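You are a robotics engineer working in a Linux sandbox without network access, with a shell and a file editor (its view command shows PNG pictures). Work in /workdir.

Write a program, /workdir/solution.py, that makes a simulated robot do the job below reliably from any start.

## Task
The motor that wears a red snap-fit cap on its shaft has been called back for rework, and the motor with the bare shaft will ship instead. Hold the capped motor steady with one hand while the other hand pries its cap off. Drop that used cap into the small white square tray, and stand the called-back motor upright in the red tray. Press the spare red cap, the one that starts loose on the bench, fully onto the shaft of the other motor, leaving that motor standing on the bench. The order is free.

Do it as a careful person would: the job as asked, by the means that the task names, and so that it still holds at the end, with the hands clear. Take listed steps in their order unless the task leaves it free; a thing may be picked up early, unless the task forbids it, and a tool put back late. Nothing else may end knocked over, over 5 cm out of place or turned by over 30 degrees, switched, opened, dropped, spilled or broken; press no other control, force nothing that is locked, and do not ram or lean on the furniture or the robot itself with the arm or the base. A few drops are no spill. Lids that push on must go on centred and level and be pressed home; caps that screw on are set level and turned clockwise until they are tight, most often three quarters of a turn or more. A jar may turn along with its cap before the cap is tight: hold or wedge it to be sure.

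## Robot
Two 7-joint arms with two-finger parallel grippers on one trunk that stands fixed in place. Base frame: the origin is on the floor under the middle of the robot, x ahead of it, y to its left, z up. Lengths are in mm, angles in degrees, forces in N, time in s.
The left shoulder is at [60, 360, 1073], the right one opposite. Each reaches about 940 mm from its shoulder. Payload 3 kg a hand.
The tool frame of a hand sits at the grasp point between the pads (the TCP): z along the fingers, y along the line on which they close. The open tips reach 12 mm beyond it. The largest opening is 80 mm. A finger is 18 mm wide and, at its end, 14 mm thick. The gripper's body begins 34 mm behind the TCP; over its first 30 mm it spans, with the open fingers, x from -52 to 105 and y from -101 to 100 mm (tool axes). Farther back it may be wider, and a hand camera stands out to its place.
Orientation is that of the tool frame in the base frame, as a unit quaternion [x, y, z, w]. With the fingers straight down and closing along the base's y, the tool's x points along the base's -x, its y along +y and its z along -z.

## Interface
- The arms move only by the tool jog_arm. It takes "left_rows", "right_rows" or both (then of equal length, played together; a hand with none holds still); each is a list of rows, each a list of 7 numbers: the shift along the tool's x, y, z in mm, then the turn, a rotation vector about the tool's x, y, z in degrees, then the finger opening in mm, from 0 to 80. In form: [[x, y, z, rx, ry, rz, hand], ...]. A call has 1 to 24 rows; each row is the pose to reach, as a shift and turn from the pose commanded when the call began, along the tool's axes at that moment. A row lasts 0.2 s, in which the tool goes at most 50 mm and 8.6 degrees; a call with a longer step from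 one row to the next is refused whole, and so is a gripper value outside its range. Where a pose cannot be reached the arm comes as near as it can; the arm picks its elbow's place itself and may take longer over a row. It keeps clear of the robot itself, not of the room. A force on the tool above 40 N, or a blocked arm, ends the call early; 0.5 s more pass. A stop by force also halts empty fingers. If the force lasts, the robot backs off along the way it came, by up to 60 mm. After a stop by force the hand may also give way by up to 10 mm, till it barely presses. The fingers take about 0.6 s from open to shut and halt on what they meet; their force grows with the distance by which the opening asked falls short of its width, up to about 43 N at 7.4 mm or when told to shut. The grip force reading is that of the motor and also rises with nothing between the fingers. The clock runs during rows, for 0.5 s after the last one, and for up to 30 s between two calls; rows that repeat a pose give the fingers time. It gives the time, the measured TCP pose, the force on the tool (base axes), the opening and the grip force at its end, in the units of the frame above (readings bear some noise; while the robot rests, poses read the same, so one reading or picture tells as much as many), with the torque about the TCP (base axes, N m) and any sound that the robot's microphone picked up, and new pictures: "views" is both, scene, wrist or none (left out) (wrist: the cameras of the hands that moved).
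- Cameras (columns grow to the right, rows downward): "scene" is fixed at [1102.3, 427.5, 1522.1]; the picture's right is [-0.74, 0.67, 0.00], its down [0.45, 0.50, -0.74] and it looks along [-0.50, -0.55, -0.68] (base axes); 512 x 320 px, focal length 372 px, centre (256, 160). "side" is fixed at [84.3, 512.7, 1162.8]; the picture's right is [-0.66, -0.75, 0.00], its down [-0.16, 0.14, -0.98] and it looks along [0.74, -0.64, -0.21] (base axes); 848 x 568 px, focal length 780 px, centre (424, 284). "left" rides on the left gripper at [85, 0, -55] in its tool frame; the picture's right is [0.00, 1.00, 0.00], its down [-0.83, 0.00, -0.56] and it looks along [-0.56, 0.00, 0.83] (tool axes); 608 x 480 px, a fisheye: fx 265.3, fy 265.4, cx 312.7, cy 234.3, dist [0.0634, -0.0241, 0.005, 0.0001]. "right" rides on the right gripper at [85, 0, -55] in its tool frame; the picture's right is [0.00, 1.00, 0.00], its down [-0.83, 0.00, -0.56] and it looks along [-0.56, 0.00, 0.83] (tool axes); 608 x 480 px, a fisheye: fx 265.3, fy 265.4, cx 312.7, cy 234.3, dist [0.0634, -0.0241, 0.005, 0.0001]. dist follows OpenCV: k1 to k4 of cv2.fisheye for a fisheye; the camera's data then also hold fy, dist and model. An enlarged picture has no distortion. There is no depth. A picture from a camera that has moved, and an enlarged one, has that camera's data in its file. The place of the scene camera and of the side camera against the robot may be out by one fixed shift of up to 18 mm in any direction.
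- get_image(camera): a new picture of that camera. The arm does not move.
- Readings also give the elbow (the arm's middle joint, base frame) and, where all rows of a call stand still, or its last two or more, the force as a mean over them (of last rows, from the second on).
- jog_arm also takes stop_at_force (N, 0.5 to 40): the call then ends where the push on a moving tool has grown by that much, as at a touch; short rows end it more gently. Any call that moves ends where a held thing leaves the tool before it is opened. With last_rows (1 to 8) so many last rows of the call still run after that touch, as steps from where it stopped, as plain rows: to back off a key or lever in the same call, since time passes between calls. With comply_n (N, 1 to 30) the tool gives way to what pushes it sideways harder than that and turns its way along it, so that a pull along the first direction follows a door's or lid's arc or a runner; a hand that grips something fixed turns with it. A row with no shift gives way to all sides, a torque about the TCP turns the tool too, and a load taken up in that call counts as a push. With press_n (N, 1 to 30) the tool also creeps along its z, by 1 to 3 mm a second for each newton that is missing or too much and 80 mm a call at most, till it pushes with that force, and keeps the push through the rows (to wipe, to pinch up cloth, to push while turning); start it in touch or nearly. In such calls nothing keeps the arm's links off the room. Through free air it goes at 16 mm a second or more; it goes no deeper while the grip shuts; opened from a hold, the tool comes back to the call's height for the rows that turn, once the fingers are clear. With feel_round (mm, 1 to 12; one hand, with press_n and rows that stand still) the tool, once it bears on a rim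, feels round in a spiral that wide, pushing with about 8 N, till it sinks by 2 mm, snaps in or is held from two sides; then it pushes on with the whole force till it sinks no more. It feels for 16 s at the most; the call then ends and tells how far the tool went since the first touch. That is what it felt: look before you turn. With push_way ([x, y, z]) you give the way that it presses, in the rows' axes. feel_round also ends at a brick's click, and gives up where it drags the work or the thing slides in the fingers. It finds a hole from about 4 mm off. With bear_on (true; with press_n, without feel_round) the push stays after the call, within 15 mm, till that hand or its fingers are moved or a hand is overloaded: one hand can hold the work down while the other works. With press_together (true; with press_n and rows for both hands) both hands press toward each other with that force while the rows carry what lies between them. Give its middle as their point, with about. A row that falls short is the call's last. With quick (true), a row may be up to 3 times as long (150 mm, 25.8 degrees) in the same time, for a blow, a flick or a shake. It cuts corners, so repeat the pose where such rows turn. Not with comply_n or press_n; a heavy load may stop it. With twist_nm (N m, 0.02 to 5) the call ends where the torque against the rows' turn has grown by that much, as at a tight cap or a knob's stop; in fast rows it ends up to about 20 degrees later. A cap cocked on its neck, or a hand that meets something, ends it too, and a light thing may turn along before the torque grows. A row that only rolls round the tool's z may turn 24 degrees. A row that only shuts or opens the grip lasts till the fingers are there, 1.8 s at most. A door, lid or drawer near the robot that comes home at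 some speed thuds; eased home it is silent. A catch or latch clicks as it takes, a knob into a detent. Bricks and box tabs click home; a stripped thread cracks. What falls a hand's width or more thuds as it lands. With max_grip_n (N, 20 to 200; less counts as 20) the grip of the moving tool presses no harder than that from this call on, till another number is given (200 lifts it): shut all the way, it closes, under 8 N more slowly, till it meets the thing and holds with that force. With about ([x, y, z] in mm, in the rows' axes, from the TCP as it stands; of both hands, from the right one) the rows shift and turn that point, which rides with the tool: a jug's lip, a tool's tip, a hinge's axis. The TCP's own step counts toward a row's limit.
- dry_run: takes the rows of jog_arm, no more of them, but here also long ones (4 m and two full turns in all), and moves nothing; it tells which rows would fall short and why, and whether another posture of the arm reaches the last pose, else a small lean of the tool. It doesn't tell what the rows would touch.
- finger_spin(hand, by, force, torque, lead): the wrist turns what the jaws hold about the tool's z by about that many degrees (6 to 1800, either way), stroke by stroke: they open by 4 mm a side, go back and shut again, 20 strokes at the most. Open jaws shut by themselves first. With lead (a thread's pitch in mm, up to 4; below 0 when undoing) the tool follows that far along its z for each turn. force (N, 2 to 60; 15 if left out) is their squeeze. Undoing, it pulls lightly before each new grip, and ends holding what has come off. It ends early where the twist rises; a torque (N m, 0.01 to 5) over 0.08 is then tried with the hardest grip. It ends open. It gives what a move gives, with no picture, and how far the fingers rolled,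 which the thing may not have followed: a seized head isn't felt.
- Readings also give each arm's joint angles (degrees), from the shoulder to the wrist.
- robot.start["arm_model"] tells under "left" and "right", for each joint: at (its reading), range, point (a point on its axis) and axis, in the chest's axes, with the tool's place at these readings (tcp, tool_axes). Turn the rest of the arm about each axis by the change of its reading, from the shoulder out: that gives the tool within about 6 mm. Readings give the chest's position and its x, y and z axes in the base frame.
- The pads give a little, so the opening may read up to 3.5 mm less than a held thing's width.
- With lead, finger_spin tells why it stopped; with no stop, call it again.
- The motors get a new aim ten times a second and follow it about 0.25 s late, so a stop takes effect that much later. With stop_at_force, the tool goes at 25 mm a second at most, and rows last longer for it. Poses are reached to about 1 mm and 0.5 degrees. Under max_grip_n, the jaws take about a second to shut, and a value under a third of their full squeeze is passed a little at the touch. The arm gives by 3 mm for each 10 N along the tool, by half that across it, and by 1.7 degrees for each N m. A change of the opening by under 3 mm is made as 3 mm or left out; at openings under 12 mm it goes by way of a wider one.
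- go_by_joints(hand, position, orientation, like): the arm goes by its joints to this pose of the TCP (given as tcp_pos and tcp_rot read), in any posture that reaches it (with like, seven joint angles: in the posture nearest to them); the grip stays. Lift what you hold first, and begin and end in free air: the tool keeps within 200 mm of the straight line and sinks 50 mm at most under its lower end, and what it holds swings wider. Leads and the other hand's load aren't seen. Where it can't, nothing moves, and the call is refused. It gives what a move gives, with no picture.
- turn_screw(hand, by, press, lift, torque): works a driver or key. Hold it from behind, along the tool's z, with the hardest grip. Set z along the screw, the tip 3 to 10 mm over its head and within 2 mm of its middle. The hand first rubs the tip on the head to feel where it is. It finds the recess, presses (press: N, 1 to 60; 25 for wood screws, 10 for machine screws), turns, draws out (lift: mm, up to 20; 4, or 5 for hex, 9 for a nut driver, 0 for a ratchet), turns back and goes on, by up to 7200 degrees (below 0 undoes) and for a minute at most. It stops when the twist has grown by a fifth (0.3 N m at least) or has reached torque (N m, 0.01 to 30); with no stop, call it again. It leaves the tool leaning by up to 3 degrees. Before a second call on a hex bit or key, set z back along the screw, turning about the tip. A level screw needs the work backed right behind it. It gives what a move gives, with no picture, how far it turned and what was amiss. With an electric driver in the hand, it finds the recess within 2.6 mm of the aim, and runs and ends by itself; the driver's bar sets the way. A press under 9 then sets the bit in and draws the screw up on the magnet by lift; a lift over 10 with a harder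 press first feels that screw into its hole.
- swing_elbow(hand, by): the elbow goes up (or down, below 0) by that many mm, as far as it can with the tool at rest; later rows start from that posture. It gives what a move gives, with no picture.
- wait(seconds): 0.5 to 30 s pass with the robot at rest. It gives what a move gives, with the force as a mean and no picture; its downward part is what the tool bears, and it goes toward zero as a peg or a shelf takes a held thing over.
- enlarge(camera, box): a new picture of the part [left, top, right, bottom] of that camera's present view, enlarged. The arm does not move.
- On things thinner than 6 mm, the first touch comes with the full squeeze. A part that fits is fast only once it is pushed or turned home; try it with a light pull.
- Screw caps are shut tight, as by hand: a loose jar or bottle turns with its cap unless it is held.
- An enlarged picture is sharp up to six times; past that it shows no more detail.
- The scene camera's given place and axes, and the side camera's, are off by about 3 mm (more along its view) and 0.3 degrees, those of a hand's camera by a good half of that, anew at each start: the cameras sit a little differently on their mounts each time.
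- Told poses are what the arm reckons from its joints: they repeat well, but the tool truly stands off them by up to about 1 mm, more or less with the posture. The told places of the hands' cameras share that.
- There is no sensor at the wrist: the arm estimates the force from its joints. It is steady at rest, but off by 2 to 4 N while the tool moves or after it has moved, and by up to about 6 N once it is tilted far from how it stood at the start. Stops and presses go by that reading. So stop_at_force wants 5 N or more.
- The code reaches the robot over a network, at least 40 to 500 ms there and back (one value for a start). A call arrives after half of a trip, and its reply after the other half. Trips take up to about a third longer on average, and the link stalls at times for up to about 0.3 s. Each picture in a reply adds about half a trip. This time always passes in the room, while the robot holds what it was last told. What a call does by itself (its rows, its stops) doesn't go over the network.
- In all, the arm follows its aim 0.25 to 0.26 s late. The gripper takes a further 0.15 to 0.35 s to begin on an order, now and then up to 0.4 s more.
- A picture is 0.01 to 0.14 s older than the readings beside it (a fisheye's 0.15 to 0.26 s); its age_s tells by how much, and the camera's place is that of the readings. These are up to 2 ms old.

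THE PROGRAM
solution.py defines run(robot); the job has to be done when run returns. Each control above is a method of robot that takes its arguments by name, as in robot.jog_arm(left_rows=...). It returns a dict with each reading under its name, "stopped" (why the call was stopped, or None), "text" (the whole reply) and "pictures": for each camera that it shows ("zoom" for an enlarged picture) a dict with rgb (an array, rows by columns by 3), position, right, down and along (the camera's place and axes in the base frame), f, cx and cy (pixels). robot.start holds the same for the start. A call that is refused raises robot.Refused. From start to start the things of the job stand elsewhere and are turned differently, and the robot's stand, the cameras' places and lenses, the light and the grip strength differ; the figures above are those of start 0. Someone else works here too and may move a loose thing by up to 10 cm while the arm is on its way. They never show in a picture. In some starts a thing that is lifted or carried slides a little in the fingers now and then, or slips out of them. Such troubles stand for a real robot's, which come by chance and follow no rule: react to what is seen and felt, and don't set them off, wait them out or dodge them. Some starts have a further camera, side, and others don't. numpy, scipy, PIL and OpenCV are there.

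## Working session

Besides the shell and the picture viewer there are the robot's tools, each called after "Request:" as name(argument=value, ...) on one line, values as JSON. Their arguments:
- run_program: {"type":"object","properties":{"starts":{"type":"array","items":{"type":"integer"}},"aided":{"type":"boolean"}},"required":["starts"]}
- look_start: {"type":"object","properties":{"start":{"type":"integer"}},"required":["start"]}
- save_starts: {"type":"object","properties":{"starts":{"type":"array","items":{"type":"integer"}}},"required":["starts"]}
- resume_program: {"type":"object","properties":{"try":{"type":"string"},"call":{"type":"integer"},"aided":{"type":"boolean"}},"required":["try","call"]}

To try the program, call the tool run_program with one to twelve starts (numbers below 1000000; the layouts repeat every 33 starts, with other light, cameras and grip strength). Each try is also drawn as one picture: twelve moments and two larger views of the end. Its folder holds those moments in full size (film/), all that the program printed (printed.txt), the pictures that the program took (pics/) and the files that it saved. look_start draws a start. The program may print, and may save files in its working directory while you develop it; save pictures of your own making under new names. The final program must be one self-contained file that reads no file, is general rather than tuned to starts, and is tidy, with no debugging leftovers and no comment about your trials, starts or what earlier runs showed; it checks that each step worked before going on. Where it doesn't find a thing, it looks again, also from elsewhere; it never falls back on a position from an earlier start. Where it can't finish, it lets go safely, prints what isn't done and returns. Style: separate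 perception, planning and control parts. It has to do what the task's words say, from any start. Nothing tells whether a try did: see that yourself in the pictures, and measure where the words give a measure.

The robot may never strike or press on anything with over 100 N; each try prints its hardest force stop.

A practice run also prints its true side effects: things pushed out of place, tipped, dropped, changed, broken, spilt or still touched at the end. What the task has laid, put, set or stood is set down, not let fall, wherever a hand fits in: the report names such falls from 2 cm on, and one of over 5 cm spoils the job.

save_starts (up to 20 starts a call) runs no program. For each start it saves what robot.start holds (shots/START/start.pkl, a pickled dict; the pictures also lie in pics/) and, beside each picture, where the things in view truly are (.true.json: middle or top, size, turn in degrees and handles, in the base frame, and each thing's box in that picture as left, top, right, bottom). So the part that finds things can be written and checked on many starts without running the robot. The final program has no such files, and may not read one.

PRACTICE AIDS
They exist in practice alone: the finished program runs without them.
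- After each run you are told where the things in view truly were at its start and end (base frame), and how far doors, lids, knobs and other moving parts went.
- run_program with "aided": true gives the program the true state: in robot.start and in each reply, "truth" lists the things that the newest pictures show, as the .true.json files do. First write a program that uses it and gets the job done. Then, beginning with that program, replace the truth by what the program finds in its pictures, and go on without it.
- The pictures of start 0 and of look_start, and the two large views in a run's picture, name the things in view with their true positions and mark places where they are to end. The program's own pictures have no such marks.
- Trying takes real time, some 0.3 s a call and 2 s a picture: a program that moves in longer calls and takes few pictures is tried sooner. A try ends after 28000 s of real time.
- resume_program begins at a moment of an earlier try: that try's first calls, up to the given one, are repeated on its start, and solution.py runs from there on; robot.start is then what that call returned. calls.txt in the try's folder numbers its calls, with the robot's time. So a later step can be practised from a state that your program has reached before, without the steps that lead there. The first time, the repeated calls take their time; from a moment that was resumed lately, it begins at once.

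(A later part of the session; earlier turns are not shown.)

```bash
cd /workdir && ls && cat runs/034_start194/log.txt | head -150 && cat runs/034_start194/printed.txt | tail -20
```

```text
build.sh
dev
final.py
lg.sh
mont.py
pics
runs
shots
solution.py
src
start0
tr.py
1 t50 survey z799.0 n8 tray[889 266 821] shipping[713  87 842] rework*[782 398 841] cup[778 -35 818] spare[884  56 812]
2 t50 step spare->shipping l [883.  57. 819.] az-60 lean45A h17 c5.3
3 t73 glance spare
4 t75 glance spare
5 t75 grasp spare [-0.4 -0.3  0. ]
6 t90 glance None
7 t94 glance shipping
8 t94 in hand [0.7 0.2 1. ] [ 0. -0.  0.] e0.91
9 t95 glance shipping
10 t95 in hand [-0.1 -0.4  0.7] [ 0.1 -0.1  0. ] e0.98
11 t95 aim
12 t99 insert [0. 0.] [ 0.   0.3 21.2] [-1.4  1.2 -0.6]
13 t102 insert [0.7 0. ] [ 0.4 -0.3 21.5] [-0.3  2.1  0.4]
14 t104 insert [0.4 0.6] [-0.4  0.2 21.4] [-0.9  0.4 -0.5]
15 t109 insert [-0.3  0.6] [ 0.2 -0.3  2.1] [-1.4 -0.2  2.9]
16 t117 pressed [-0.1 -1.1  0.8] [-0.3  0.7 -1.3] snap
17 t121 step rework->None l [780. 407. 868.] az-80 lean37A h67 c1.2
18 t147 glance rework
19 t150 glance rework
20 t150 grasp rework [-0.8 -0.1  1.1]
21 t163 SETBACK Setback stopped in row 5 (left hand): the held thing left the tool; the commanded pose is now the measured one
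22 t198 survey z799.0 n6 tray[889 266 821] shipping*[714  87 841] cup[778 -36 818] rework*[775 396 840]
23 t198 step rework->None l [777. 386. 868.] az100 lean38A h67 c1.4
24 t237 glance rework
25 t239 glance rework
26 t239 grasp rework [-0.2  1.1  1.1]
27 t253 glance None
28 t256 glance None
29 t256 in hand [ -3.    0.2 -11.9] [ 0.  14.1 -0. ] e0.58
30 t266 glance None
31 t266 in hand [ 4.7 -0.7 -7.3] [ 0.  -4.7 -0.1] e0.95
32 t268 glance None
33 t268 in hand [-2.1  0.3 -0.4] [-0.1  2.1 -0.1] e0.94
34 t274 set down True [ 0.1 -0.1  0.6] [-0.5  1.7 -7. ]
35 t278 step pry l [646. 260. 867.] az-69 lean75A h67 c1.3 / r [650. 247. 909.] az91 lean60A h17 c1.4
36 t285 glance rework
37 t288 glance rework
38 t288 grasp rework [-0.2 -0.9  1.2]
39 t303 glance rework
40 t305 glance rework
41 t305 grasp rework [-0.4  1.2  0.9]
42 t317 pulled 14.8 pop [-2.5  1.7 -4.4] [-3.9  1.9 -2.7]
43 t332 SETBACK Setback stopped in row 23 (right hand): the held thing left the tool; the commanded pose is now the measured one
44 t410 survey z799.0 n9 tray[889 266 821] shipping*[714  88 841] rework[650 250 842] cup[778 -36 818] used~[755  44 808]
45 t410 step rework->tray l [653. 241. 869.] az111 lean30A h67 c1.0
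46 t435 glance rework
47 t437 glance rework
48 t437 grasp rework [-0.2  0.9 -0. ]
49 t454 glance None
50 t458 glance tray
51 t458 in hand [-0.2 -0.2 -0.1] [ 0.   0.5 -0. ] e0.93
52 t463 set down True [-0.  -0.7  5.1] [ 2.   2.5 -0.9]
53 t468 step
54 t498 survey z799.0 n6 tray[889 266 821] shipping*[714  88 842] rework[865 261 845] cup[778 -36 818] used~[755  44 810]
55 t498 step
Setback: stopped in row 5 (left hand): the held thing left the tool; the commanded pose is now the measured one
Setback: stopped in row 23 (right hand): the held thing left the tool; the commanded pose is now the measured one
Not done: the used cap is not in the white tray.
```

```bash
cd /workdir && cat src/d2_plans.py
```

```text
OPEN = 80.0
PAD_AHEAD = 3.0      # from the TCP to the middle of the pads
LIFT = 28.0          # straight up from any work; enough to clear a cap of its shaft


@dataclass(frozen=True, eq=False)
class Station:
    """A hand at its work on a thing, with its way in and out."""
    hand: str
    pose: Pose
    grip: Pose               # the tool in the thing's frame
    opening: float
    near: Pose               # from here the hand takes its last look
    far: Pose                # here it swings in
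    joints: np.ndarray
    far_joints: np.ndarray
    sweep: np.ndarray        # the arm's balls at each stage of that way, from the work outward
    cost: float


@dataclass(frozen=True, eq=False)
class Goal:
    host: str                # the thing that takes the load; None for the bench
    spots: Callable          # from that thing to the poses in which the load may end, with their costs


@dataclass(frozen=True, eq=False)
class Transfer:
    name: str
    grasp: Station
    goal: Goal
    cost: float


@dataclass(frozen=True, eq=False)
class Delivery:
    station: Station
    path: list
    cost: float


@dataclass(frozen=True, eq=False)
class Pry:
    hold: Station
    pull: Station
    cost: float


@dataclass(frozen=True, eq=False)
class Press:
    grasp: Station
    cost: float


def opening_for(width):
    return min(width + 17, OPEN) if width < 50 else OPEN


def grips(thing):
    """Ways to hold a thing across its y axis, and a lying cap also by its ends, with their costs."""
    lying_cap = thing.shape is CAP and abs(thing.axis[2]) < 0.7
    if thing.shape is not CAP:
        pads = ((4, 73, 0.3), (8, 67, 0.0), (13, 67, 0.8), (13, 55, 1.0))
    elif lying_cap:
        pads = ((4, 14, 0.0), (6, 14, 1.0))
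    else:
        pads = ((0, 17, 0.0), (0, 21, 1.5)) if thing.axis[2] > 0 else ((0, 8, 0.0), (7, 8, 1.0))
    for lean, camera_ahead in itertools.product(np.arange(0, 181, 7.5), (True, False)):
        axes = tool_axes(0, lean, camera_ahead)
        for back, height, cost in pads:
            yield Pose(np.array([-back, 0, height]) - PAD_AHEAD * axes[:, 2], axes), cost
        for toward, aside in lattice([-90, 90], [0, -6, 6]) if lying_cap and lean <= 60 else ():
            axes = turn((0, 1, 0), -90) @ tool_axes(toward, lean, camera_ahead)
            yield Pose(np.array([-6, aside, CAP_LENGTH / 2]) - PAD_AHEAD * axes[:, 2], axes), 3 + abs(aside) / 3


def grip_frames(thing):
    """The thing's frames in which a grip may be taken; a loose cap also follows pads that are a little askew."""
    frames = [(twin, 0.0) for twin in thing.twins() if abs(twin.R[2, 1]) < 0.1]
    if thing.shape is CAP:
        angles = [-6, 6] if abs(thing.axis[2]) > 0.7 else [-15, 15]
        tilts = [Pose(15 * (UP - R[:, 2]), R) for R in turn((1, 0, 0), angles)]
        frames += [(twin @ tilt, 3.0) for twin, _ in frames for tilt in tilts]
    return frames


def pressing_cost(grip):
    """A cap is aimed best with the camera nearly over it."""
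    camera = grip.R @ CAMERA_PLACE
    return abs(np.degrees(np.arctan2(camera[0], camera[2])) - 18) / 10


def blindness(pose):
    """A camera that hangs far under its hand sees little of the work."""
    return 3 * ramp(-pose.R[2, 0], 0.4, 0.9)


def any_twin(thing):
    return [(twin, 0.0) for twin in thing.twins()]


def tray_spots(tray):
    spots = []
    for x, y, yaw in lattice(np.linspace(-48, 48, 5), np.linspace(-22, 22, 5), np.arange(0, 360, 15)):
        spot = Pose(np.array([x, y, TRAY_FLOOR]), turn(UP, yaw))
        to_wall = (tray.shape.hollow - np.abs(spot.to_world(BARE_MOTOR.balls[:, :3])[:, :2])).min()
        if to_wall > 8:
            spots.append((tray.pose @ spot, 40 / to_wall + np.hypot(x, y) / 40))
    return spots


def cup_spots(cup):
    tilts = np.vstack([turn((0, 1, 0), np.arange(-30, 181, 15)), turn((0, 1, 0), 90) @ turn(UP, [-40, -20, 20, 40])])
    spots = []
    for height, yaw in lattice([24, 32, 40, 50], np.arange(0, 360, 20)):
        for shift in (0 * UP, 12 * heading(yaw), -25 * heading(azimuth(cup.middle))):
            middle, cost = cup.pose.p + shift + height * UP, np.linalg.norm(shift) / 20 + height / 8
            spots += [(Pose(middle - R[:, 2] * CAP_LENGTH / 2, R), cost + 1 - R[2, 2]) for R in turn(UP, yaw) @ tilts]
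    return spots


ON_SHAFT = Goal("shipping", lambda motor: any_twin(seated_cap(motor)))
IN_TRAY, IN_CUP = Goal("tray", tray_spots), Goal("cup", cup_spots)


def on_bench(*things):
    """The goal of lying like one of these things; a cap that is to lie may be let go with one end still raised."""
    spots = []
    for rank, thing in enumerate(things):
        spots += [(twin, rank / 3) for twin in thing.twins() if abs(twin.R[2, 1]) < 0.4]
        for tilt in (-20, 20) if thing.shape is CAP and not thing.upright else ():
            pivot, R = np.array([8, 0, CAP_LENGTH * (tilt > 0)]), turn((0, 1, 0), tilt)
            spots.append((thing.pose @ Pose(pivot - R @ pivot, R), rank / 3 + 3))
    return Goal(None, lambda _: spots)


def cheapest_first(options):
    return sorted(options, key=lambda option: option.cost)


def cheapest(options):
    return min(options, key=lambda option: option.cost, default=None)


class Planner:
    """Chooses hands, grips and ways; each plan is None where there is none."""

    def __init__(self, models):
        self.models = models
        self.failed = []    # tool poses of grasps that went wrong

    def hands_for(self, point, leeway):
        return [hand for hand, model in self.models.items()
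                if np.linalg.norm(point - model.shoulder) < model.reach + leeway]

    def _stations(self, hand, scene, options, opening, work):
        """Of options of a thing's pose, a grip and a cost, those that the hand can take up and leave."""
        model = self.models[hand]
        options = [(spot @ grip, grip, cost) for spot, grip, cost in options]
        options = [option for option in options if model.may_reach(option[0])]
        if options:
            hands = placed_balls(hand_balls(opening), *stacked([pose for pose, _, _ in options]))
            options = list(itertools.compress(options, scene.clearance(hands) > 0))
        if not options:
            return []
        joints, good = model.solve([pose for pose, _, _ in options])
        options, joints, stations = list(itertools.compress(options, good)), joints[good], []
        for backward in (True, False):
            if not options:
                break
            poses = [pose for pose, _, _ in options]
            stages = [[pose.shifted(mm * (-pose.R[:, 2] if backward else UP)) for pose in poses] for mm in (18, 38, 60)]
            stages += [[pose.shifted(mm * (UP - 0.3 * heading(azimuth(pose.p - model.shoulder)))) for pose in stages[2]]
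                       for mm in (35, 90)]
            q, good, sweeps = joints, np.ones(len(poses), bool), [model.balls(joints, opening)]
            for stage in [[pose.shifted(LIFT * UP) for pose in poses]] + stages:
                q, met = model.follow(q, stage)
                good &= met
                sweeps.append(model.balls(q, opening))
            sweeps = np.stack(sweeps, 1)
            least = scene.clearance(sweeps).min(1)
            good &= least > 0
            around = scene.without(work).clearance(sweeps[:, :, 2 * len(FINGER_BALLS):]).min(1)
            strain = 20 / (np.maximum(around, 0) + 3) + 3 / (np.maximum(least, 0) + 2) + 3 / model.slack(joints)
            strain += [blindness(pose) + 5 * sum(max(pose.gap(bad)) < 25 for bad in self.failed) for pose in poses]
            stations += [Station(hand, pose, grip, opening, stages[2][i], stages[4][i], joints[i], q[i], sweeps[i],
                                 cost + strain[i]) for i, (pose, grip, cost) in enumerate(options) if good[i]]
            options, joints = list(itertools.compress(options, ~good)), joints[~good]
        return cheapest_first(stations)

    def _grasps(self, hand, scene, name, thing, frames, for_pressing=False):
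        """Stations that grip a thing, which is the named one or a part of it."""
        options = defaultdict(list)
        for grip, cost in grips(thing):
            cost += for_pressing * pressing_cost(grip)
            options[opening_for(held_width(thing.shape, grip))] += [
                (frame, grip, cost + more) for frame, more in frames if frame.R[2] @ grip.R[:, 2] < 0]
        return cheapest_first(station for opening in options
                              for station in self._stations(hand, scene, options[opening], opening, name))

    def placings(self, hand, scene, shape, grip, goal):
        options = [(spot, grip, cost) for spot, cost in goal.spots(scene.things.get(goal.host))]
        return self._stations(hand, scene, options, opening_for(held_width(shape, grip)), goal.host)

    def deliveries(self, scene, shape, placings, joints, start):
        """Ways on which a held thing can be carried to the best of the placings."""
        def effort(station):
            return station.cost + np.abs(station.joints - joints).max() / 60

        for station in sorted(placings, key=effort)[:12]:
            model, width = self.models[station.hand], held_width(shape, station.grip)
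            yaw = model.yaw_between(joints, station.joints)
            ways = low_paths(scene, shape, station.grip, start, station.pose.shifted(LIFT * UP), yaw)
            if not ways:
                continue
            leaving = [station.pose] + steps_along([station.pose, station.near, station.far], 25, 8)
            followed = model.follow_paths(joints, [path + leaving for _, path in ways])
            for (risk, path), postures, good in zip(ways, *followed):
                if good and stays_clear(model, scene, [joints, *postures], width):
                    yield Delivery(station, path, effort(station) + risk / 15)
                    break

    def _pickups(self, scene, name, for_pressing=False):
        thing = scene.things[name]
        return [grasp for hand in self.hands_for(thing.middle, 40)
                for grasp in self._grasps(hand, scene, name, thing, grip_frames(thing), for_pressing)]

    def transfer(self, scene, name, goal, grasps=None):
        """A grasp from which the thing can be carried to its goal."""
        thing, rest, placings = scene.things[name], scene.without(name), {}
        grasps = grasps or self._pickups(scene, name, goal is ON_SHAFT)
        for grasp in cheapest_first(grasps):
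            if (grasp.hand, grasp.grip) not in placings and sum(map(bool, placings.values())) < 6:
                placings[grasp.hand, grasp.grip] = self.placings(grasp.hand, rest, thing.shape, grasp.grip, goal)
        steps = [Transfer(name, grasp, goal, grasp.cost + placings[grasp.hand, grasp.grip][0].cost)
                 for grasp in grasps if placings.get((grasp.hand, grasp.grip))]
        for step in cheapest_first(steps)[:10]:
            grasp = step.grasp
            if any(self.deliveries(rest, thing.shape, placings[grasp.hand, grasp.grip], grasp.joints, grasp.pose)):
                return step
        return None

    def press(self, scene):
        """A grasp on the spare cap where it sits on its shaft."""
        cap = seated_cap(scene.things["shipping"])
        return cheapest(Press(grasp, grasp.cost) for hand in HANDS
                        for grasp in self._grasps(hand, scene, "shipping", cap, any_twin(cap), for_pressing=True))

    def pry(self, scene, pullers):
        """A station that holds the called-back motor, and one for the other hand on its cap."""
        motor, best, lowest = scene.things["rework"], None, np.inf
        cap = seated_cap(motor)
        for hand in pullers if motor.upright else ():
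            holds = self._grasps(OTHER[hand], scene, "rework", motor, any_twin(motor))
            pulls = self._grasps(hand, scene, "rework", cap, any_twin(cap)) if holds else []
            for hold, pull in itertools.product(holds, pulls):
                needed = max(90 / max(lowest - hold.cost - pull.cost, 1), 9)
                if needed < 25 and ball_gap(hold.sweep[0], pull.sweep[0]) > needed:
                    gap = min(ball_gap(hold.sweep[0], np.vstack(pull.sweep)),
                              ball_gap(np.vstack(hold.sweep), pull.sweep[-1]) - 10, 25)
                    if gap > needed:
                        lowest = hold.cost + pull.cost + 90 / gap
                        best = Pry(hold, pull, lowest)
        return best

    def _sites(self, scene, origin):
        """Free spots of bare mat, those first that are roomy, near the origin and handy for both hands."""
        bench = scene.bench
        level = ndimage.distance_transform_edt(bench.bare | (bench.to_edge < 15)) * bench.CELL > 35
        points = bench.grid.at_height(bench.z)[level & (bench.to_edge > 35)]
        probes = points + 30 * UP
        room = np.min([bench.to_foreign(probes)] + [thing.distance(probes) for thing in scene.things.values()], 0)
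        cost = np.linalg.norm(points - origin, axis=1) / 200
        cost += 3 * ramp(room, 150, 50) + 3 * ramp(bench.inset(points), 100, 35)
        for model in self.models.values():
            stretch = np.linalg.norm(points + MOTOR_TOP * UP - model.shoulder, axis=1) / model.reach
            cost += 4 * ramp(stretch, 0.8, 0.96) + 100 * ramp(stretch, 0.96, 1.5)
        cost[room < 50] = np.inf
        while np.isfinite(cost).any():
            site = points[cost.argmin()]
            cost[np.linalg.norm(points - site, axis=1) < 45] = np.inf
            yield site

    def stopovers(self, scene, name, may_lie):
        """The thing as it could be set down on the way: upright, or else on its side."""
        thing = scene.things[name]
        sites = list(itertools.islice(self._sites(scene.without(name), thing.middle), 10))
        return [thing.at(Pose(site, turn(UP, azimuth(site) + yaw)) @ rest.pose)
                for rest in thing.shape.rests[:2 if may_lie else 1] for site in sites
                for yaw in np.arange(0, rest.symmetry, max(rest.symmetry / 8, 22.5))]

    def set_aside(self, scene, name, may_lie):
        return self.transfer(scene, name, on_bench(*self.stopovers(scene, name, may_lie)))

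    def put_back(self, scene, name, place):
        """A transfer that leaves the thing standing and turned as it was at this place."""
        spots = [(place @ Pose(np.array([x, y, 0]), turn(UP, yaw)), np.hypot(x, y) / 5 + abs(yaw) / 4)
                 for x, y, yaw in lattice([0, -16, 16], [0, -16, 16], [0, -12, 12])]
        to_own_frame = scene.things[name].pose.inverse()
        grasps = [replace(grasp, grip=to_own_frame @ grasp.pose) for grasp in self._pickups(scene, name)]
        return self.transfer(scene, name, Goal(None, lambda _: spots), grasps)

    def _preparation(self, scene, name, plan):
        """A transfer of the named thing after which the plan gives a step."""
        steps, grasps = [], self._pickups(scene, name)
        for rank, moved in enumerate(self.stopovers(scene, name, not scene.things[name].upright) if grasps else []):
            then = plan(scene.with_thing(name, moved))
            if then and (step := self.transfer(scene, name, on_bench(moved), grasps)):
                steps.append(replace(step, cost=step.cost + then.cost + rank / 10))
                if len(steps) == 8:
                    break
        return cheapest(steps)

    def next_step(self, scene, chores):
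        """The first chore that can be done, at once or by way of a stopover; else a motor is moved to make room."""
        for name, plan in chores:
            if step := plan(scene) or self._preparation(scene, name, plan):
                return step
        for (name, plan), motor in itertools.product(chores, ("shipping", "rework")):
            if motor == name or motor not in scene.things or is_stowed(scene.things[motor], scene.things.values()):
                continue
            step = self._preparation(scene, motor, plan)
            if not step and not self._pickups(scene, name):
                step = self._preparation(scene, motor, partial(self.set_aside, name=name, may_lie=True))
            if step:
                return step
        return None
```

```bash
cd /workdir && cat src/f_job.py
```

```text
# =============================================================================
# Steps: each joins looking, planning and moving, and checks that it worked
# =============================================================================

WORDS = {"tray": "red tray", "cup": "white tray", "rework": "called-back motor", "shipping": "motor that ships",
         "used": "used cap", "spare": "spare cap"}


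class Moved(Setback):
    """A thing is no longer where the plan had it, but its new place is known."""


class Worker:
    """Both arms with what they know of the bench; does and checks single steps."""

    def __init__(self, robot):
        self.robot, readings = robot, dict(robot.start)
        self.arms = {hand: Arm(robot, hand, readings) for hand in HANDS}
        self.planner = Planner({hand: arm.model for hand, arm in self.arms.items()})
        self.scene = Scene(None, {})
        self.last_seen = {}
        self.grasps = []
        self.pressed_home = False
        self.set_in_tray = False
        self.left_place = None    # where the motor that ships stood before it was moved to make room

    def other(self, arm):
        return self.arms[OTHER[arm.hand]]

    def note(self, name, thing):
        self.scene = self.scene.with_thing(name, thing)

    def swing(self, arm, posture, scene):
        if np.abs(posture - arm.joints).max() > 1:
            arm.swing(joint_path(arm.model, scene, arm.joints, posture, arm.width, self.other(arm).balls))

    def park(self, arm, scene):
        if arm.model.pose(PARKED).gap(arm.pose)[0] > 10:
            self.swing(arm, PARKED, scene)

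    def park_both(self):
        for arm in self.arms.values() if self.scene.bench else ():
            self.park(arm, self.scene)

    # ---- looking ----

    def first_views(self):
        """The hands' views from where they are, and the bench as these and the fixed cameras show it."""
        views = [arm.view(self.other(arm)) for arm in self.arms.values()]
        every = views + [View(self.robot.get_image(camera=camera)["pictures"][camera], views[0].robot_balls)
                         for camera in self.robot.start["pictures"] if camera not in HANDS]
        return views, Bench(every, rough_bench_height(every, self.arms["left"].model.shoulder[2]))

    def views_from(self, postures, bench):
        aloft, views = Scene(bench, {}, headroom=220.0), []
        for hand, posture in sorted(postures, key=lambda option: (option[0], option[1][0])):
            arm = self.arms[hand]
            self.park(self.other(arm), aloft)
            self.swing(arm, posture, aloft)
            arm.rest()
            views.append(arm.view(self.other(arm)))
        return views

    def survey(self):
        """Look over the whole bench, from more places as long as something is missing."""
        self.last_seen.update(self.scene.things)
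        self.park_both()
        views, bench = ([], self.scene.bench) if self.scene.bench else self.first_views()
        models, within_reach = self.planner.models, partial(self.planner.hands_for, leeway=100)
        postures, things, over_cup = lookouts(models, bench), self.last_seen, False
        for count in (5, 0, 3, 3):
            batch = list(itertools.islice(postures, count))
            if "cup" in things and not over_cup:
                batch, over_cup = batch + [lookout_over(models, bench, things["cup"].middle)], True
            views += self.views_from(batch, bench)
            feet = [thing.pose.p[2] for thing in things.values() if thing.upright and thing.pose.p[2] < bench.z + 30]
            bench = Bench(views, self.scene.bench.z if self.last_seen else
                          np.median(feet) if feet else bench_height(views, bench.z + 200))
            things = take_stock(views, bench, self.last_seen, within_reach)
            if over_cup and not unaccounted(things):
                break
        self.scene = Scene(bench, things)
        trace("survey", self, views=views)

    def glance(self, arm, target):
        """A view from where the hand is; checks that the target and the things around it are in their places."""
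        view, things = arm.view(self.other(arm)), self.scene.things
        for name, thing in things.items():
            if name != arm.load and (in_sight if name == target else in_plain_sight)(name, view, things):
                now = track(name, view, self.scene.things, self.scene.bench)
                if now is None and name == target:
                    trace("lost " + name, self, views=[view])
                    raise Setback(f"lost sight of the {WORDS[name]}")
                if now is not None and now.is_off(thing):
                    self.note(name, now)
                    trace(f"moved {name} {np.round(now.middle - thing.middle)}", self, views=[view])
        trace(f"glance {target}", self, views=[view])
        if self.scene.things is not things:
            raise Moved("something has been moved")
        return view

    def note_load(self, arm):
        self.note(arm.load, self.scene.things[arm.load].at(arm.pose @ arm.grip.inverse()))

    def measure_load(self, arm, view):
        """See how the load lies in the fingers; tells whether it has slid."""
        believed = self.scene.things[arm.load]
        held = find_in_fingers(believed, view, arm.pose.R)
        if held is None:
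            raise Setback(f"the {WORDS[arm.load]} is askew in the fingers")
        if arm.load == "spare":
            held = with_true_ends(held, [view])
        arm.grip = held.pose.inverse() @ arm.pose
        self.note(arm.load, held)
        trace(f"in hand {np.round(believed.pose.to_local(held.middle) - believed.pose.to_local(believed.middle), 1)} "
              f"{np.round(to_rotvec(believed.pose.R.T @ held.pose.R), 1)} e{evidence(held, [view]).edges:.2f}", self, views=[view])
        return held.is_off(believed)

    # ---- handling ----

    def grasp(self, station, name, shape):
        """Come in, measure the named thing from close by, and grip its part of this shape."""
        arm, planned = self.arms[station.hand], self.scene.things[name]
        self.grasps.append(station.pose)
        self.swing(arm, station.far_joints, self.scene)
        arm.rest()
        views = [self.glance(arm, name)]
        arm.opening, arm.way_out = station.opening, [station.far]
        arm.move(station.near)
        wide = self.glance(arm, name)
        top = planned.pose.to_world([0, 0, 0.75 * planned.shape.height])
        views.append(arm.close_view(self.other(arm), wide, [top], 15 + 0.6 * planned.shape.height))
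        freedom = ON_BENCH if planned.shape is CAP else ANY_HEIGHT
        thing = fit(planned, views, freedom, others=all_but(self.scene.things, name))
        self.note(name, thing)
        if thing.shape is CAP and with_true_ends(thing, views) is not thing:
            self.note(name, thing.end_for_end())
            raise Moved(f"the {WORDS[name]} lies the other way round")
        trace(f"grasp {name} {np.round(thing.middle - planned.middle, 1)}", self, views=views)
        correction = thing.pose @ planned.pose.inverse()
        pose, near = correction @ station.pose, correction @ station.near
        arm.way_out = [near, station.far]
        arm.move(near.shifted(0.2 * (pose.p - near.p)))
        if arm.feel_to(pose) and arm.pose.gap(pose)[0] > 3:
            raise Setback(f"the hand met something on its way to the {WORDS[name]}")
        arm.heard = ""
        arm.set_opening(0.0)
        if abs(arm.width - held_width(shape, station.grip)) > 5:
            raise Setback(f"the grip on the {WORDS[name]} failed")
        arm.grip = station.grip @ pose.inverse() @ arm.pose
        return arm

    def release(self, arm):
        """Open the fingers and draw the hand back into free air."""
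        if arm.load:
            self.note_load(arm)
        if arm.opening == 0:
            arm.set_opening(opening_for(arm.width))
        arm.load = None
        arm.withdraw()

    def travel(self, arm, path):
        """Carry the load along a path, and check that it is still there."""
        try:
            arm.move(*path)
        finally:
            self.note_load(arm)
            rise = max(self.scene.bench.z + 160 - arm.pose.p[2], 20)
            rising = np.vstack([arm.balls + [0, 0, z, 0] for z in np.arange(rise, 0, -15)])
            if ball_gap(rising, self.other(arm).balls) > 3:
                arm.way_out = [arm.pose.shifted(rise * UP)]
        if not self.holds_load(arm):
            raise Setback(f"the {WORDS[arm.load]} slipped out")

    def holds_load(self, arm):
        return arm.load is not None and arm.width > self.scene.things[arm.load].shape.width - 6

    def delivery(self, arm, goal):
        scene, shape = self.scene.without(arm.load), self.scene.things[arm.load].shape
        placings = self.planner.placings(arm.hand, scene, shape, arm.grip, goal)
        scene = replace(scene, other_arm=self.other(arm).balls)
        return cheapest(itertools.islice(self.planner.deliveries(scene, shape, placings, arm.joints, arm.aim), 5))

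    def carry(self, arm, goal):
        """Bring the load over its goal, following that if it is moved; gives the station and a view from there."""
        for _ in range(5):
            delivery = self.delivery(arm, goal)
            if delivery is None:
                break
            station, path = delivery.station, delivery.path
            try:
                if len(path) > 18:
                    self.travel(arm, path[:-12])
                    self.glance(arm, None)
                    path = path[-12:]
                self.travel(arm, path)
                view = self.glance(arm, goal.host)
            except Moved:
                continue
            if not self.measure_load(arm, view):
                return station, view
        raise Setback(f"found no way to bring the {WORDS[arm.load]} to its place")

    def set_down(self, arm, goal):
        """Lower the load till it stands, or in the white tray till it hangs low inside, and let go."""
        station, _ = self.carry(arm, goal)
        pose = station.pose if goal is IN_CUP else station.pose @ station.grip.inverse() @ arm.grip
        self.travel(arm, [pose.shifted((arm.aim.p[2] - pose.p[2]) * UP)])
        touched = arm.feel_to(pose if goal is IN_CUP else pose.shifted(-8 * UP), force=6.0)
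        self.note_load(arm)
        if self.holds_load(arm) and arm.pose.p[2] > pose.p[2] + 6:
            self.measure_load(arm, arm.view(self.other(arm)))
            pose = station.pose @ station.grip.inverse() @ arm.grip
        trace(f"set down {touched} {np.round(arm.pose.p - pose.p, 1)} {arm.force}", self)
        if not self.holds_load(arm) or arm.pose.p[2] > pose.p[2] + 6 or not (touched or goal is IN_CUP):
            raise Setback(f"the {WORDS[arm.load]} did not come to rest where it should")
        self.set_in_tray |= goal is IN_TRAY
        arm.way_out, name = [station.near.shifted(pose.p - station.pose.p), station.far], arm.load
        self.release(arm)
        if goal.host is None:
            self.note(name, self.scene.things[name].settled(self.scene.bench.z))

    def aim_at_shaft(self, arm, station, wide):
        """Measure the held cap and the shaft in the same close views; gives the tool's pose with the cap seated."""
        motor, other = self.scene.things["shipping"], self.other(arm)
        marks = [motor.pose.to_world([0, 0, MOTOR_TOP])]
        views = [arm.close_view(other, wide, marks, 45)]
        motor = fit(motor, views, others=all_but(self.scene.things, "shipping"))
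        seat = Pose(seated_cap(motor).pose.p, (station.pose @ station.grip.inverse()).R)
        above = (seat @ arm.grip).shifted((SHAFT_TOP - CAP_SEAT + 8) * UP)
        self.travel(arm, [above.shifted(-16 * seat.R[:, 0])])
        wide = self.glance(arm, "shipping")
        close = arm.close_view(other, wide, marks + [arm.pose.p], 26)
        self.measure_load(arm, close)
        motor = fit(motor, views + [close], ANY_HEIGHT, 2.0)
        motor = fit(motor, [close], ON_BENCH, 1.5, all_but(self.scene.things, "shipping"))
        self.note("shipping", motor)
        trace("aim", self, views=views + [close])
        return Pose(seated_cap(motor).pose.p, seat.R) @ arm.grip

    def press_on(self, arm):
        """Slide the spare cap down the shaft and press it home."""
        station, wide = self.carry(arm, ON_SHAFT)
        seated = self.aim_at_shaft(arm, station, wide)
        seated = seated.shifted(arm.aim.p - arm.pose.p)
        depth = SHAFT_TOP - CAP_SEAT
        for offset in np.vstack([np.zeros(2), circle(0.7, count=6), circle(1.4, count=10)]):
            aim = seated.shifted(np.r_[offset, 0])
            above = aim.shifted((depth + 4) * UP)
            self.travel(arm, [arm.aim.shifted(max(above.p[2] - arm.aim.p[2], 0) * UP), above])
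            idle = arm.force
            arm.feel_to(aim, force=7.0, speed=1.5)
            trace(f"insert {offset} {np.round(arm.pose.p - aim.p, 1)} {arm.force}", self)
            if arm.pose.p[2] < aim.p[2] + depth - 6:
                break
        else:
            raise Setback("the cap does not find the shaft")
        arm.way_out = [station.near.shifted(aim.p - station.pose.p), station.far]
        arm.load = None
        self.scene = self.scene.without("spare")
        self.note("shipping", Thing(CAPPED_MOTOR, self.scene.things["shipping"].pose))
        self.pressed_home = arm.press(idle, 35.0) and "snap" in arm.heard
        trace(f"pressed {np.round(arm.pose.p - aim.p, 1)} {arm.force} {arm.heard}", self)
        self.release(arm)

    def press_again(self, step):
        self.park(self.arms[OTHER[step.grasp.hand]], self.scene)
        arm = self.grasp(step.grasp, "shipping", CAP)
        self.pressed_home = arm.press(arm.force, 38.0)
        self.release(arm)

    def transfer(self, step):
        self.park(self.arms[OTHER[step.grasp.hand]], self.scene)
        arm = self.grasp(step.grasp, step.name, self.scene.things[step.name].shape)
        arm.load, thing = step.name, self.scene.things[step.name]
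        if step.name == "shipping" and (self.left_place or thing.upright):
            gripped_twin = thing.pose.inverse() @ arm.pose @ arm.grip.inverse()
            self.left_place = (self.left_place or thing.pose) @ gripped_twin
        if step.goal is ON_SHAFT:
            self.press_on(arm)
        else:
            self.set_down(arm, step.goal)

    def pry(self, step):
        """Hold the motor, pull its cap off with the other hand, and put that cap into the white tray."""
        self.park(self.arms[step.pull.hand], self.scene)
        planned = self.scene.things["rework"]
        holder = self.grasp(step.hold, "rework", CAPPED_MOTOR)
        self.note("rework", planned)
        puller = self.grasp(step.pull, "rework", CAP)
        puller.way_out[0] = puller.way_out[0].shifted(LIFT * UP)
        puller.move(puller.aim.shifted(LIFT * UP), speed=2.0)
        trace(f"pulled {puller.width} {puller.heard} {puller.force} {holder.force}", self)
        if puller.width < CAP.width - 6:
            raise Setback("the fingers slid off the used cap")
        puller.load = "used"
        self.note("used", seated_cap(planned))
        self.note("rework", Thing(BARE_MOTOR, self.scene.things["rework"].pose))
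        if self.delivery(puller, IN_CUP) is None:
            self.travel(puller, puller.way_out)
            self.release(holder)
            self.park(holder, self.scene.without("used"))
        self.set_down(puller, IN_CUP)
        self.park(puller, self.scene)
        self.release(holder)

    def do(self, step):
        self.grasps = []
        try:
            {Transfer: self.transfer, Pry: self.pry, Press: self.press_again}[type(step)](step)
        except Moved:
            self.let_go()
        except Exception:
            self.planner.failed += self.grasps
            raise

    def let_go(self):
        """After a setback: set down what is still held, and free both hands."""
        for arm in sorted(self.arms.values(), key=lambda arm: arm.load is None and arm.opening == 0):
            if self.holds_load(arm):
                try:
                    self.set_down(arm, on_bench(*self.planner.stopovers(self.scene, arm.load, may_lie=True)))
                except Setback as setback:
                    print("Setback:", setback)
                    arm.feel_to(arm.aim.shifted((self.scene.bench.z - arm.aim.p[2]) * UP))
            self.release(arm)


# =============================================================================
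# The job
# =============================================================================

@dataclass(frozen=True)
class Chore:
    lack: str          # what is not done, in words
    name: str          # the thing to be handled
    hosts: tuple       # the things that have to stand upright for it
    plan: Callable     # from a scene to the step that does it


def task_chores(worker):
    things, planner = worker.scene.things, worker.planner

    def lies_in(name, tray):
        return name in things and tray in things and things[tray].contains(things[name])

    def transfer(lack, name, goal):
        return Chore(lack, name, (goal.host,), partial(planner.transfer, name=name, goal=goal))

    def pry(scene):
        return planner.pry(scene, planner.hands_for(scene.things["cup"].middle, 20))

    if "shipping" in things and not things["shipping"].upright:
        yield Chore("the motor that ships does not stand", "shipping", (),
                    partial(planner.set_aside, name="shipping", may_lie=False))
    if not is_worn("spare", things):
        yield transfer("the spare cap is not on its shaft", "spare", ON_SHAFT)
    elif not worker.pressed_home:
        yield Chore("the spare cap has not been pressed home", "shipping", ("shipping",), planner.press)
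    if is_worn("used", things):
        yield Chore("the used cap is still on its motor, which is not in the red tray", "rework", ("cup",), pry)
        return
    if not lies_in("used", "cup"):
        yield transfer("the used cap is not in the white tray", "used", IN_CUP)
    if not (lies_in("rework", "tray") and things["rework"].upright and worker.set_in_tray):
        yield transfer("the called-back motor has not been stood in the red tray", "rework", IN_TRAY)


def tidying_chores(worker):
    motor, place = worker.scene.things.get("shipping"), worker.left_place
    if motor and place and np.any(np.greater(motor.pose.gap(place), (35, 20))):
        yield Chore("the motor that ships is not back in its place", "shipping", (),
                    partial(worker.planner.put_back, name="shipping", place=place))


def open_chores(worker):
    return list(task_chores(worker)) or list(tidying_chores(worker))


def hindrances(chore, things):
    lost = [f"the {WORDS[name]} is not to be seen" for name in dict.fromkeys((chore.name, *chore.hosts))
            if name not in things]
    return lost + [f"the {WORDS[name]} is not upright" for name in chore.hosts
                   if name in things and not things[name].upright]


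def work(worker):
    """Do steps as long as there are any; tells whether there was one."""
    for count in range(12):
        ready = [chore for chore in open_chores(worker) if not hindrances(chore, worker.scene.things)]
        step = worker.planner.next_step(worker.scene, [(chore.name, chore.plan) for chore in ready])
        trace("step", worker, step=step)
        if step is None:
            return count > 0
        worker.do(step)
    return True


def report(worker):
    chores = list(open_chores(worker))
    for chore in chores:
        print("Not done:", "; ".join([chore.lack, *hindrances(chore, worker.scene.things)]) + ".")
    if not chores:
        print("The job is done.")


def run(robot):
    """Take stock and work in turns, till a survey shows nothing more that can be done."""
    worker = Worker(robot)
    troubles = (Setback, robot.Refused, ValueError, LookupError)
    for _ in range(12):
        try:
            worker.let_go()
            worker.survey()
            if unaccounted(worker.scene.things):
                worker.survey()
            if not work(worker):
                break
        except troubles as setback:
            print("Setback:", setback)
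            trace(f"SETBACK {type(setback).__name__} {setback}", worker)
    try:
        worker.let_go()
        worker.park_both()
    except troubles as setback:
        print("Setback:", setback)
    report(worker)
```

```bash
cd /workdir && cat src/d1_motion.py; cat dev/t15.py dev/cache.py; ls runs/034_start194 runs/034_start194/film
```

```text
# =============================================================================
# Planning
# =============================================================================

PARKED = np.array([-35.0, -30.0, 0.0, 135.0, 0.0, 75.0, -120.0])    # raised, and out of the other arm's way


@dataclass(frozen=True, eq=False)
class Scene:
    bench: Bench
    things: dict
    headroom: float = 0.0            # kept over the whole bench while it is not known what stands on it
    other_arm: np.ndarray = None     # its balls, where it may be in the way

    def with_thing(self, name, thing):
        return replace(self, things={**self.things, name: thing})

    def without(self, *names):
        return replace(self, things={name: thing for name, thing in self.things.items() if name not in names})

    def clearance(self, balls):
        """For each set of balls, the room left beyond what has to be kept."""
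        points, radii = balls[..., :3], balls[..., 3]
        room = points[..., 2] - self.bench.z - self.headroom - 1.5
        room = np.minimum(room, np.hypot(points[..., 0], points[..., 1]) - 110)
        if not self.headroom:
            room = np.minimum(room, self.bench.to_foreign(points) - 12)
        if self.other_arm is not None:
            gaps = cdist(points.reshape(-1, 3), self.other_arm[:, :3]) - self.other_arm[:, 3]
            room = np.minimum(room, gaps.min(1).reshape(room.shape) - 6)
        room = room - radii
        for thing in self.things.values():
            near = np.sum((points - thing.middle) ** 2, -1) < (radii + 1.3 * thing.shape.prisms[0][0] + 70) ** 2
            room[near] = np.minimum(room[near], thing.distance(points[near]) - radii[near] - 3)
        return room.min(-1)


def held_width(shape, grip):
    return shape.height if abs(grip.R[2, 1]) > 0.7 else shape.width


def joint_path(model, scene, start, goal, opening, other_arm):
    """Postures between which the arm can swing freely from start to goal."""
    def room(postures):
        arm = model.balls(postures, opening)
        return np.minimum(scene.clearance(arm) - 15, [ball_gap(one, other_arm) - 25 for one in arm])

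    lack = np.minimum(room(np.array([start, goal])) - 3, 0)

    def free(a, b):
        postures = np.linspace(a, b, int(np.abs(b - a).max() / 3) + 2)
        from_ends = np.abs(postures[:, None] - [start, goal]).max(-1)
        return (room(postures) > (lack * ramp(from_ends, 25, 6)).min(1)).all()

    if free(start, goal):
        return [goal]
    random = np.random.default_rng(0)
    trees = [[[start]], [[goal]]]
    for count in range(500):
        tree, facing = trees[count % 2], trees[1 - count % 2]
        branch = tree[random.integers(len(tree))]
        wander = random.normal(0, min(2 + count / 4, 25), 7) - [0, random.uniform(8, 35), 0, 0, 0, 0, 0]
        posture = np.clip(branch[-1] + wander, model.low + model.MARGIN, model.high - model.MARGIN)
        if posture[1] < -50 or not free(branch[-1], posture):
            continue
        tree.append(branch + [posture])
        for other in sorted(facing, key=len)[:2] + facing[2:][-2:]:
            if free(posture, other[-1]):
                path = tree[-1] + other[::-1]
                return (path[::-1] if count % 2 else path)[1:]
    raise Setback("there is no free way for the arm")


def stays_clear(model, scene, postures, opening):
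    """Whether the arm is free all the way through the postures; it may leave a start that is already tight."""
    stretches = [np.linspace(a, b, int(np.abs(b - a)[:4].max()) + 2, endpoint=False)
                 for a, b in zip(postures, postures[1:])]
    room = scene.clearance(model.balls(np.vstack(stretches), opening))
    room[:len(stretches[0])] -= min(room[0], 0)
    return room.min() > -1


# The parts of a carry in which the hand travels, turns about the vertical, and tilts.
TIMINGS = (((0, 0.7), (0, 0.7), (0.7, 1)), ((0, 0.7), (0.1, 0.4), (0.7, 1)), ((0, 0.6), (0.6, 1), (0.6, 1)),
           ((0, 1), (0, 1), (0.65, 1)), ((0, 1), (0.5, 1), (0.5, 1)), ((0, 1), (0.1, 0.6), (0.1, 0.6)),
           ((0, 1), (0, 1), (0, 1)))


def lowest_free(scene, load, points, R, margins):
    """The points, each raised till the load has its margin; None if that gets too high."""
    points, blocked = points.copy(), np.ones(len(points), bool)
    while points[:, 2].max() < scene.bench.z + 300:
        lack = margins[blocked] - scene.clearance(placed_balls(load, points[blocked], R[blocked]))
        blocked[blocked] = lack > 0
        if not blocked.any():
            return points
        points[blocked, 2] += np.maximum(lack[lack > 0], 6)
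    return None


def low_paths(scene, shape, grip, start, end, rough_yaw):
    """Ways to carry a thing, safest first with their risks: low, upright, and over open bench."""
    held = grip.inverse()
    load = np.vstack([hand_balls(held_width(shape, grip)), placed_balls(shape.balls, held.p, held.R)])
    yaw = rough_yaw + wrap(azimuth(end.R[:, 1]) - azimuth(start.R[:, 1]) - rough_yaw)
    tilt = to_rotvec(turn(UP, -yaw) @ end.R @ start.R.T)
    trays = [thing for thing in scene.things.values() if thing.shape.hollow]
    line, paths = end.p - start.p, []
    progress = np.linspace(0, 1, int(np.linalg.norm(line) / 10 + np.linalg.norm([yaw, *tilt]) / 8) + 2)
    for bow, timing in itertools.product((0, -0.2, 0.2, -0.4, 0.4), TIMINGS):
        gone, turned, tilted = (ramp(progress, *part) for part in timing)
        points = start.p + np.outer(gone, line) + np.outer(4 * bow * gone * (1 - gone), np.cross(UP, line))
        points[:, 2] = scene.bench.z + 20
        apart = cdist(points, points)
        points[0, 2], points[gone == 1, 2] = start.p[2], end.p[2]
        R = turn(UP, turned * yaw) @ from_rotvec(np.outer(tilted, tilt)) @ start.R
        points = lowest_free(scene, load, points, R, np.minimum(np.minimum(progress, 1 - progress) * 3 * len(R), 10))
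        if points is not None:
            points[:, 2] = 6 + (ndimage.maximum_filter(points[:, 2], 3) - 1.8 * apart).max(1)
            height = points[:, 2] - scene.bench.z
            would_roll = (R[:, 2] @ held.R[:, 2] < 0.99) & (apart[-1] > 30)
            near_edge = ramp(scene.bench.inset(points), 30 + height / 2 + 80 * would_roll, 0)
            over_trays = sum(ramp(thing.to_hollow(points), 50, 15) for thing in trays)
            risk = np.mean(height + 150 * would_roll + 300 * (near_edge + over_trays) * (gone < 1)) + 60 * abs(bow)
            paths.append((risk, [Pose(*pose) for pose in zip(points, R)]))
    return sorted(paths, key=lambda option: option[0])


def viewpoints(models, bench):
    """Hands, poses and postures that see the bench from above."""
    for hand, model in models.items():
        ground = np.r_[model.shoulder[:2], bench.z + 290]
        poses = [Pose(ground + out * heading(toward), tool_axes(toward, 25, True))
                 for toward in range(-70, 71, 7) for out in (480, 560, 640, 720, 780)]
        for pose, q, good in zip(poses, *model.solve(poses)):
            if good and bench.inset(pose.p) > -120:
                yield hand, pose, q


def lookout_over(models, bench, point):
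    hand, _, q = min(viewpoints(models, bench),
                     key=lambda option: np.linalg.norm(option[1].to_world(CAMERA_PLACE) - point))
    return hand, q


def lookouts(models, bench):
    """Hands and postures for a survey, each adding most to those before it."""
    cells = bench.grid.at_height(bench.z)[bench.to_edge > -50][::7]
    cells = cells[np.any([np.linalg.norm(cells - m.shoulder, axis=1) < m.reach + 40 for m in models.values()], 0)]
    options = []
    for hand, pose, q in viewpoints(models, bench):
        sight = pose.to_local(cells) - CAMERA_PLACE
        hidden = np.degrees(np.arctan2(-sight[:, 0], sight[:, 2])) > 50
        options.append((hand, q, np.exp(-(np.linalg.norm(sight, axis=1) / 520) ** 4) * np.where(hidden, 0.4, 1)))
    unseen = np.ones(len(cells))
    while options:
        hand, q, cover = options.pop(int(np.argmax([cover @ unseen for _, _, cover in options])))
        unseen *= 1 - 0.8 * cover
        options = [option for option in options if option[0] != hand or np.abs(option[1] - q).max() > 12]
        yield hand, q


exec(open('/workdir/dev/cache.py').read())
exec(open('/workdir/dev/trace.py').read())
class W: pass
GOT=[]
def best(pl,*a):
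    for d in cheapest_first(itertools.islice(pl.deliveries(*a),5)): GOT.append(d.path); return d.station,d.path
def play(s,pl,sc,steps=8,until=None):
    w=W(); w.planner=pl; w.scene=sc; w.pressed_home=True; w.set_in_tray=True; w.left_place=None; line=f'start {s}:'
    for k in range(steps):
        th=w.scene.things; t=time.time()
        if until and all(c.name!=until for c in open_chores(w)): return True,line
        ch=[(c.name,c.plan) for c in open_chores(w) if not hindrances(c,th)]
        st=pl.next_step(w.scene,ch)
        if st is None: break
        other=None
        if isinstance(st,Pry):
            w.scene=w.scene.with_thing('rework',Thing(BARE_MOTOR,th['rework'].pose)); g=st.pull; name,goal,shape,start,q='used',IN_CUP,CAP,g.pose.shifted(LIFT*UP),g.joints; line+='\n  pry '+_desc(st.hold)+' /'; other=st.hold.sweep[0]
        else: g=st.grasp; name,goal,shape,start,q=st.name,st.goal,th[st.name].shape,g.pose,g.joints; line+='\n  '+name
        if name=='shipping': w.left_place=(w.left_place or th[name].pose)@th[name].pose.inverse()@g.pose@g.grip.inverse()
        sc=w.scene.without(name); P=pl.placings(g.hand,sc,shape,g.grip,goal); d=best(pl,replace(sc,other_arm=other),shape,P,q,start)
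        if d is None and other is not None: line+=' VIA FAR'; d=best(pl,sc,shape,P,g.far_joints,g.far)
        if d is None: line+=' NO DELIVERY'; break
        st0=g.far if 'VIA FAR' in line.split('\n')[-1] else start
        dense=steps_along([st0,*d[1],d[0].pose],5,4); room=replace(sc,other_arm=other if st0 is start else None).clearance(placed_balls(hand_balls(held_width(shape,g.grip)),*stacked(dense)))
        if room.min()<-1.5: line+=f' DENSE {room.min():.1f}@{room.argmin()}/{len(room)}'
        park=pl.models[OTHER[g.hand]].balls(PARKED,80)[0]; gap=min(ball_gap(np.vstack(x.sweep),park) for x in (g,d[0]))
        line+=f' {_desc(g)} o{g.opening:.0f} -> {goal.host} {_desc(d[0])} tilt{np.degrees(np.arccos(min((d[0].pose@g.grip.inverse()).R[2,2],1))):.0f} z{d[0].pose.p[2]-sc.bench.z:.0f} roll{np.mean([(p.R@g.grip.R.T)[2,2]<0.99 and np.linalg.norm((p.p-d[0].pose.p)[:2])>30 for p in d[1]]):.2f} top{max(p.p[2] for p in d[1])-sc.bench.z:.0f} {time.time()-t:.0f}s'+(f' PARKGAP {gap:.0f}' if gap<60 else '')
        w.scene=sc.with_thing('shipping',Thing(CAPPED_MOTOR,th['shipping'].pose)) if goal is ON_SHAFT else sc.with_thing(name,Thing(shape,d[0].pose@g.grip.inverse()))
        if name=='shipping': line+=f' AWAY {np.round(w.scene.things[name].pose.gap(w.left_place))}'
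    ok=not open_chores(w)
    return ok,line+('' if ok else f'\n  UNDONE {time.time()-t:.0f}s')
if __name__=='__main__':
  for s in sys.argv[1:]: print(play(s,*setup(*map(int,s.split('_'))))[1],flush=True)
exec(open('/workdir/dev/t11.py').read().split("if __name__")[0])
SH=[BARE_MOTOR,CAPPED_MOTOR,RED_TRAY,WHITE_TRAY,CAP]
_setup=setup
def setup(s,n=1):
    f=f'/tmp/scene{s}.pkl' if n==1 else f'/tmp/scene{s}_{n}.pkl'
    if not os.path.exists(f):
        if s<33: pl,sc=_setup(s)
        else:
            V,th,z=load_trace(s,n); sc=Scene(Bench(V,z),th)
        sc.bench._to_foreign
        pickle.dump(({k:v for k,v in sc.bench.__dict__.items() if k not in('views','grid')},{n:(SH.index(t.shape),t.pose.p,t.pose.R) for n,t in sc.things.items()}),open(f,'wb'))
    d,th=pickle.load(open(f,'rb')); b=Bench.__new__(Bench); b.__dict__.update(d); b.grid=Grid(*ROOM,b.CELL)
    st=pickle.load(open(f'/workdir/shots/{s if s<33 else 0}/start.pkl','rb'))
    return Planner({h:ArmModel(st,h) for h in HANDS}),Scene(b,{n:Thing(SH[i],Pose(p,R)) for n,(i,p,R) in th.items()})
runs/034_start194:
calls.txt
film
film.png
log.txt
pics
printed.txt
solution.py
v1.pkl
v10.pkl
v11.pkl
v18.pkl
v19.pkl
v20.pkl
v22.pkl
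v24.pkl
v25.pkl
v26.pkl
v27.pkl
v28.pkl
v29.pkl
v3.pkl
v30.pkl
v31.pkl
v32.pkl
v33.pkl
v36.pkl
v37.pkl
v38.pkl
v39.pkl
v4.pkl
v40.pkl
v41.pkl
v44.pkl
v46.pkl
v47.pkl
v48.pkl
v49.pkl
v5.pkl
v50.pkl
v51.pkl
v54.pkl
v6.pkl
v7.pkl
v8.pkl
v9.pkl

runs/034_start194/film:
00_0s.png
01_13s.png
02_49s.png
03_81s.png
04_101s.png
05_146s.png
06_184s.png
07_245s.png
08_298s.png
09_353s.png
10_454s.png
11_510s.png
```

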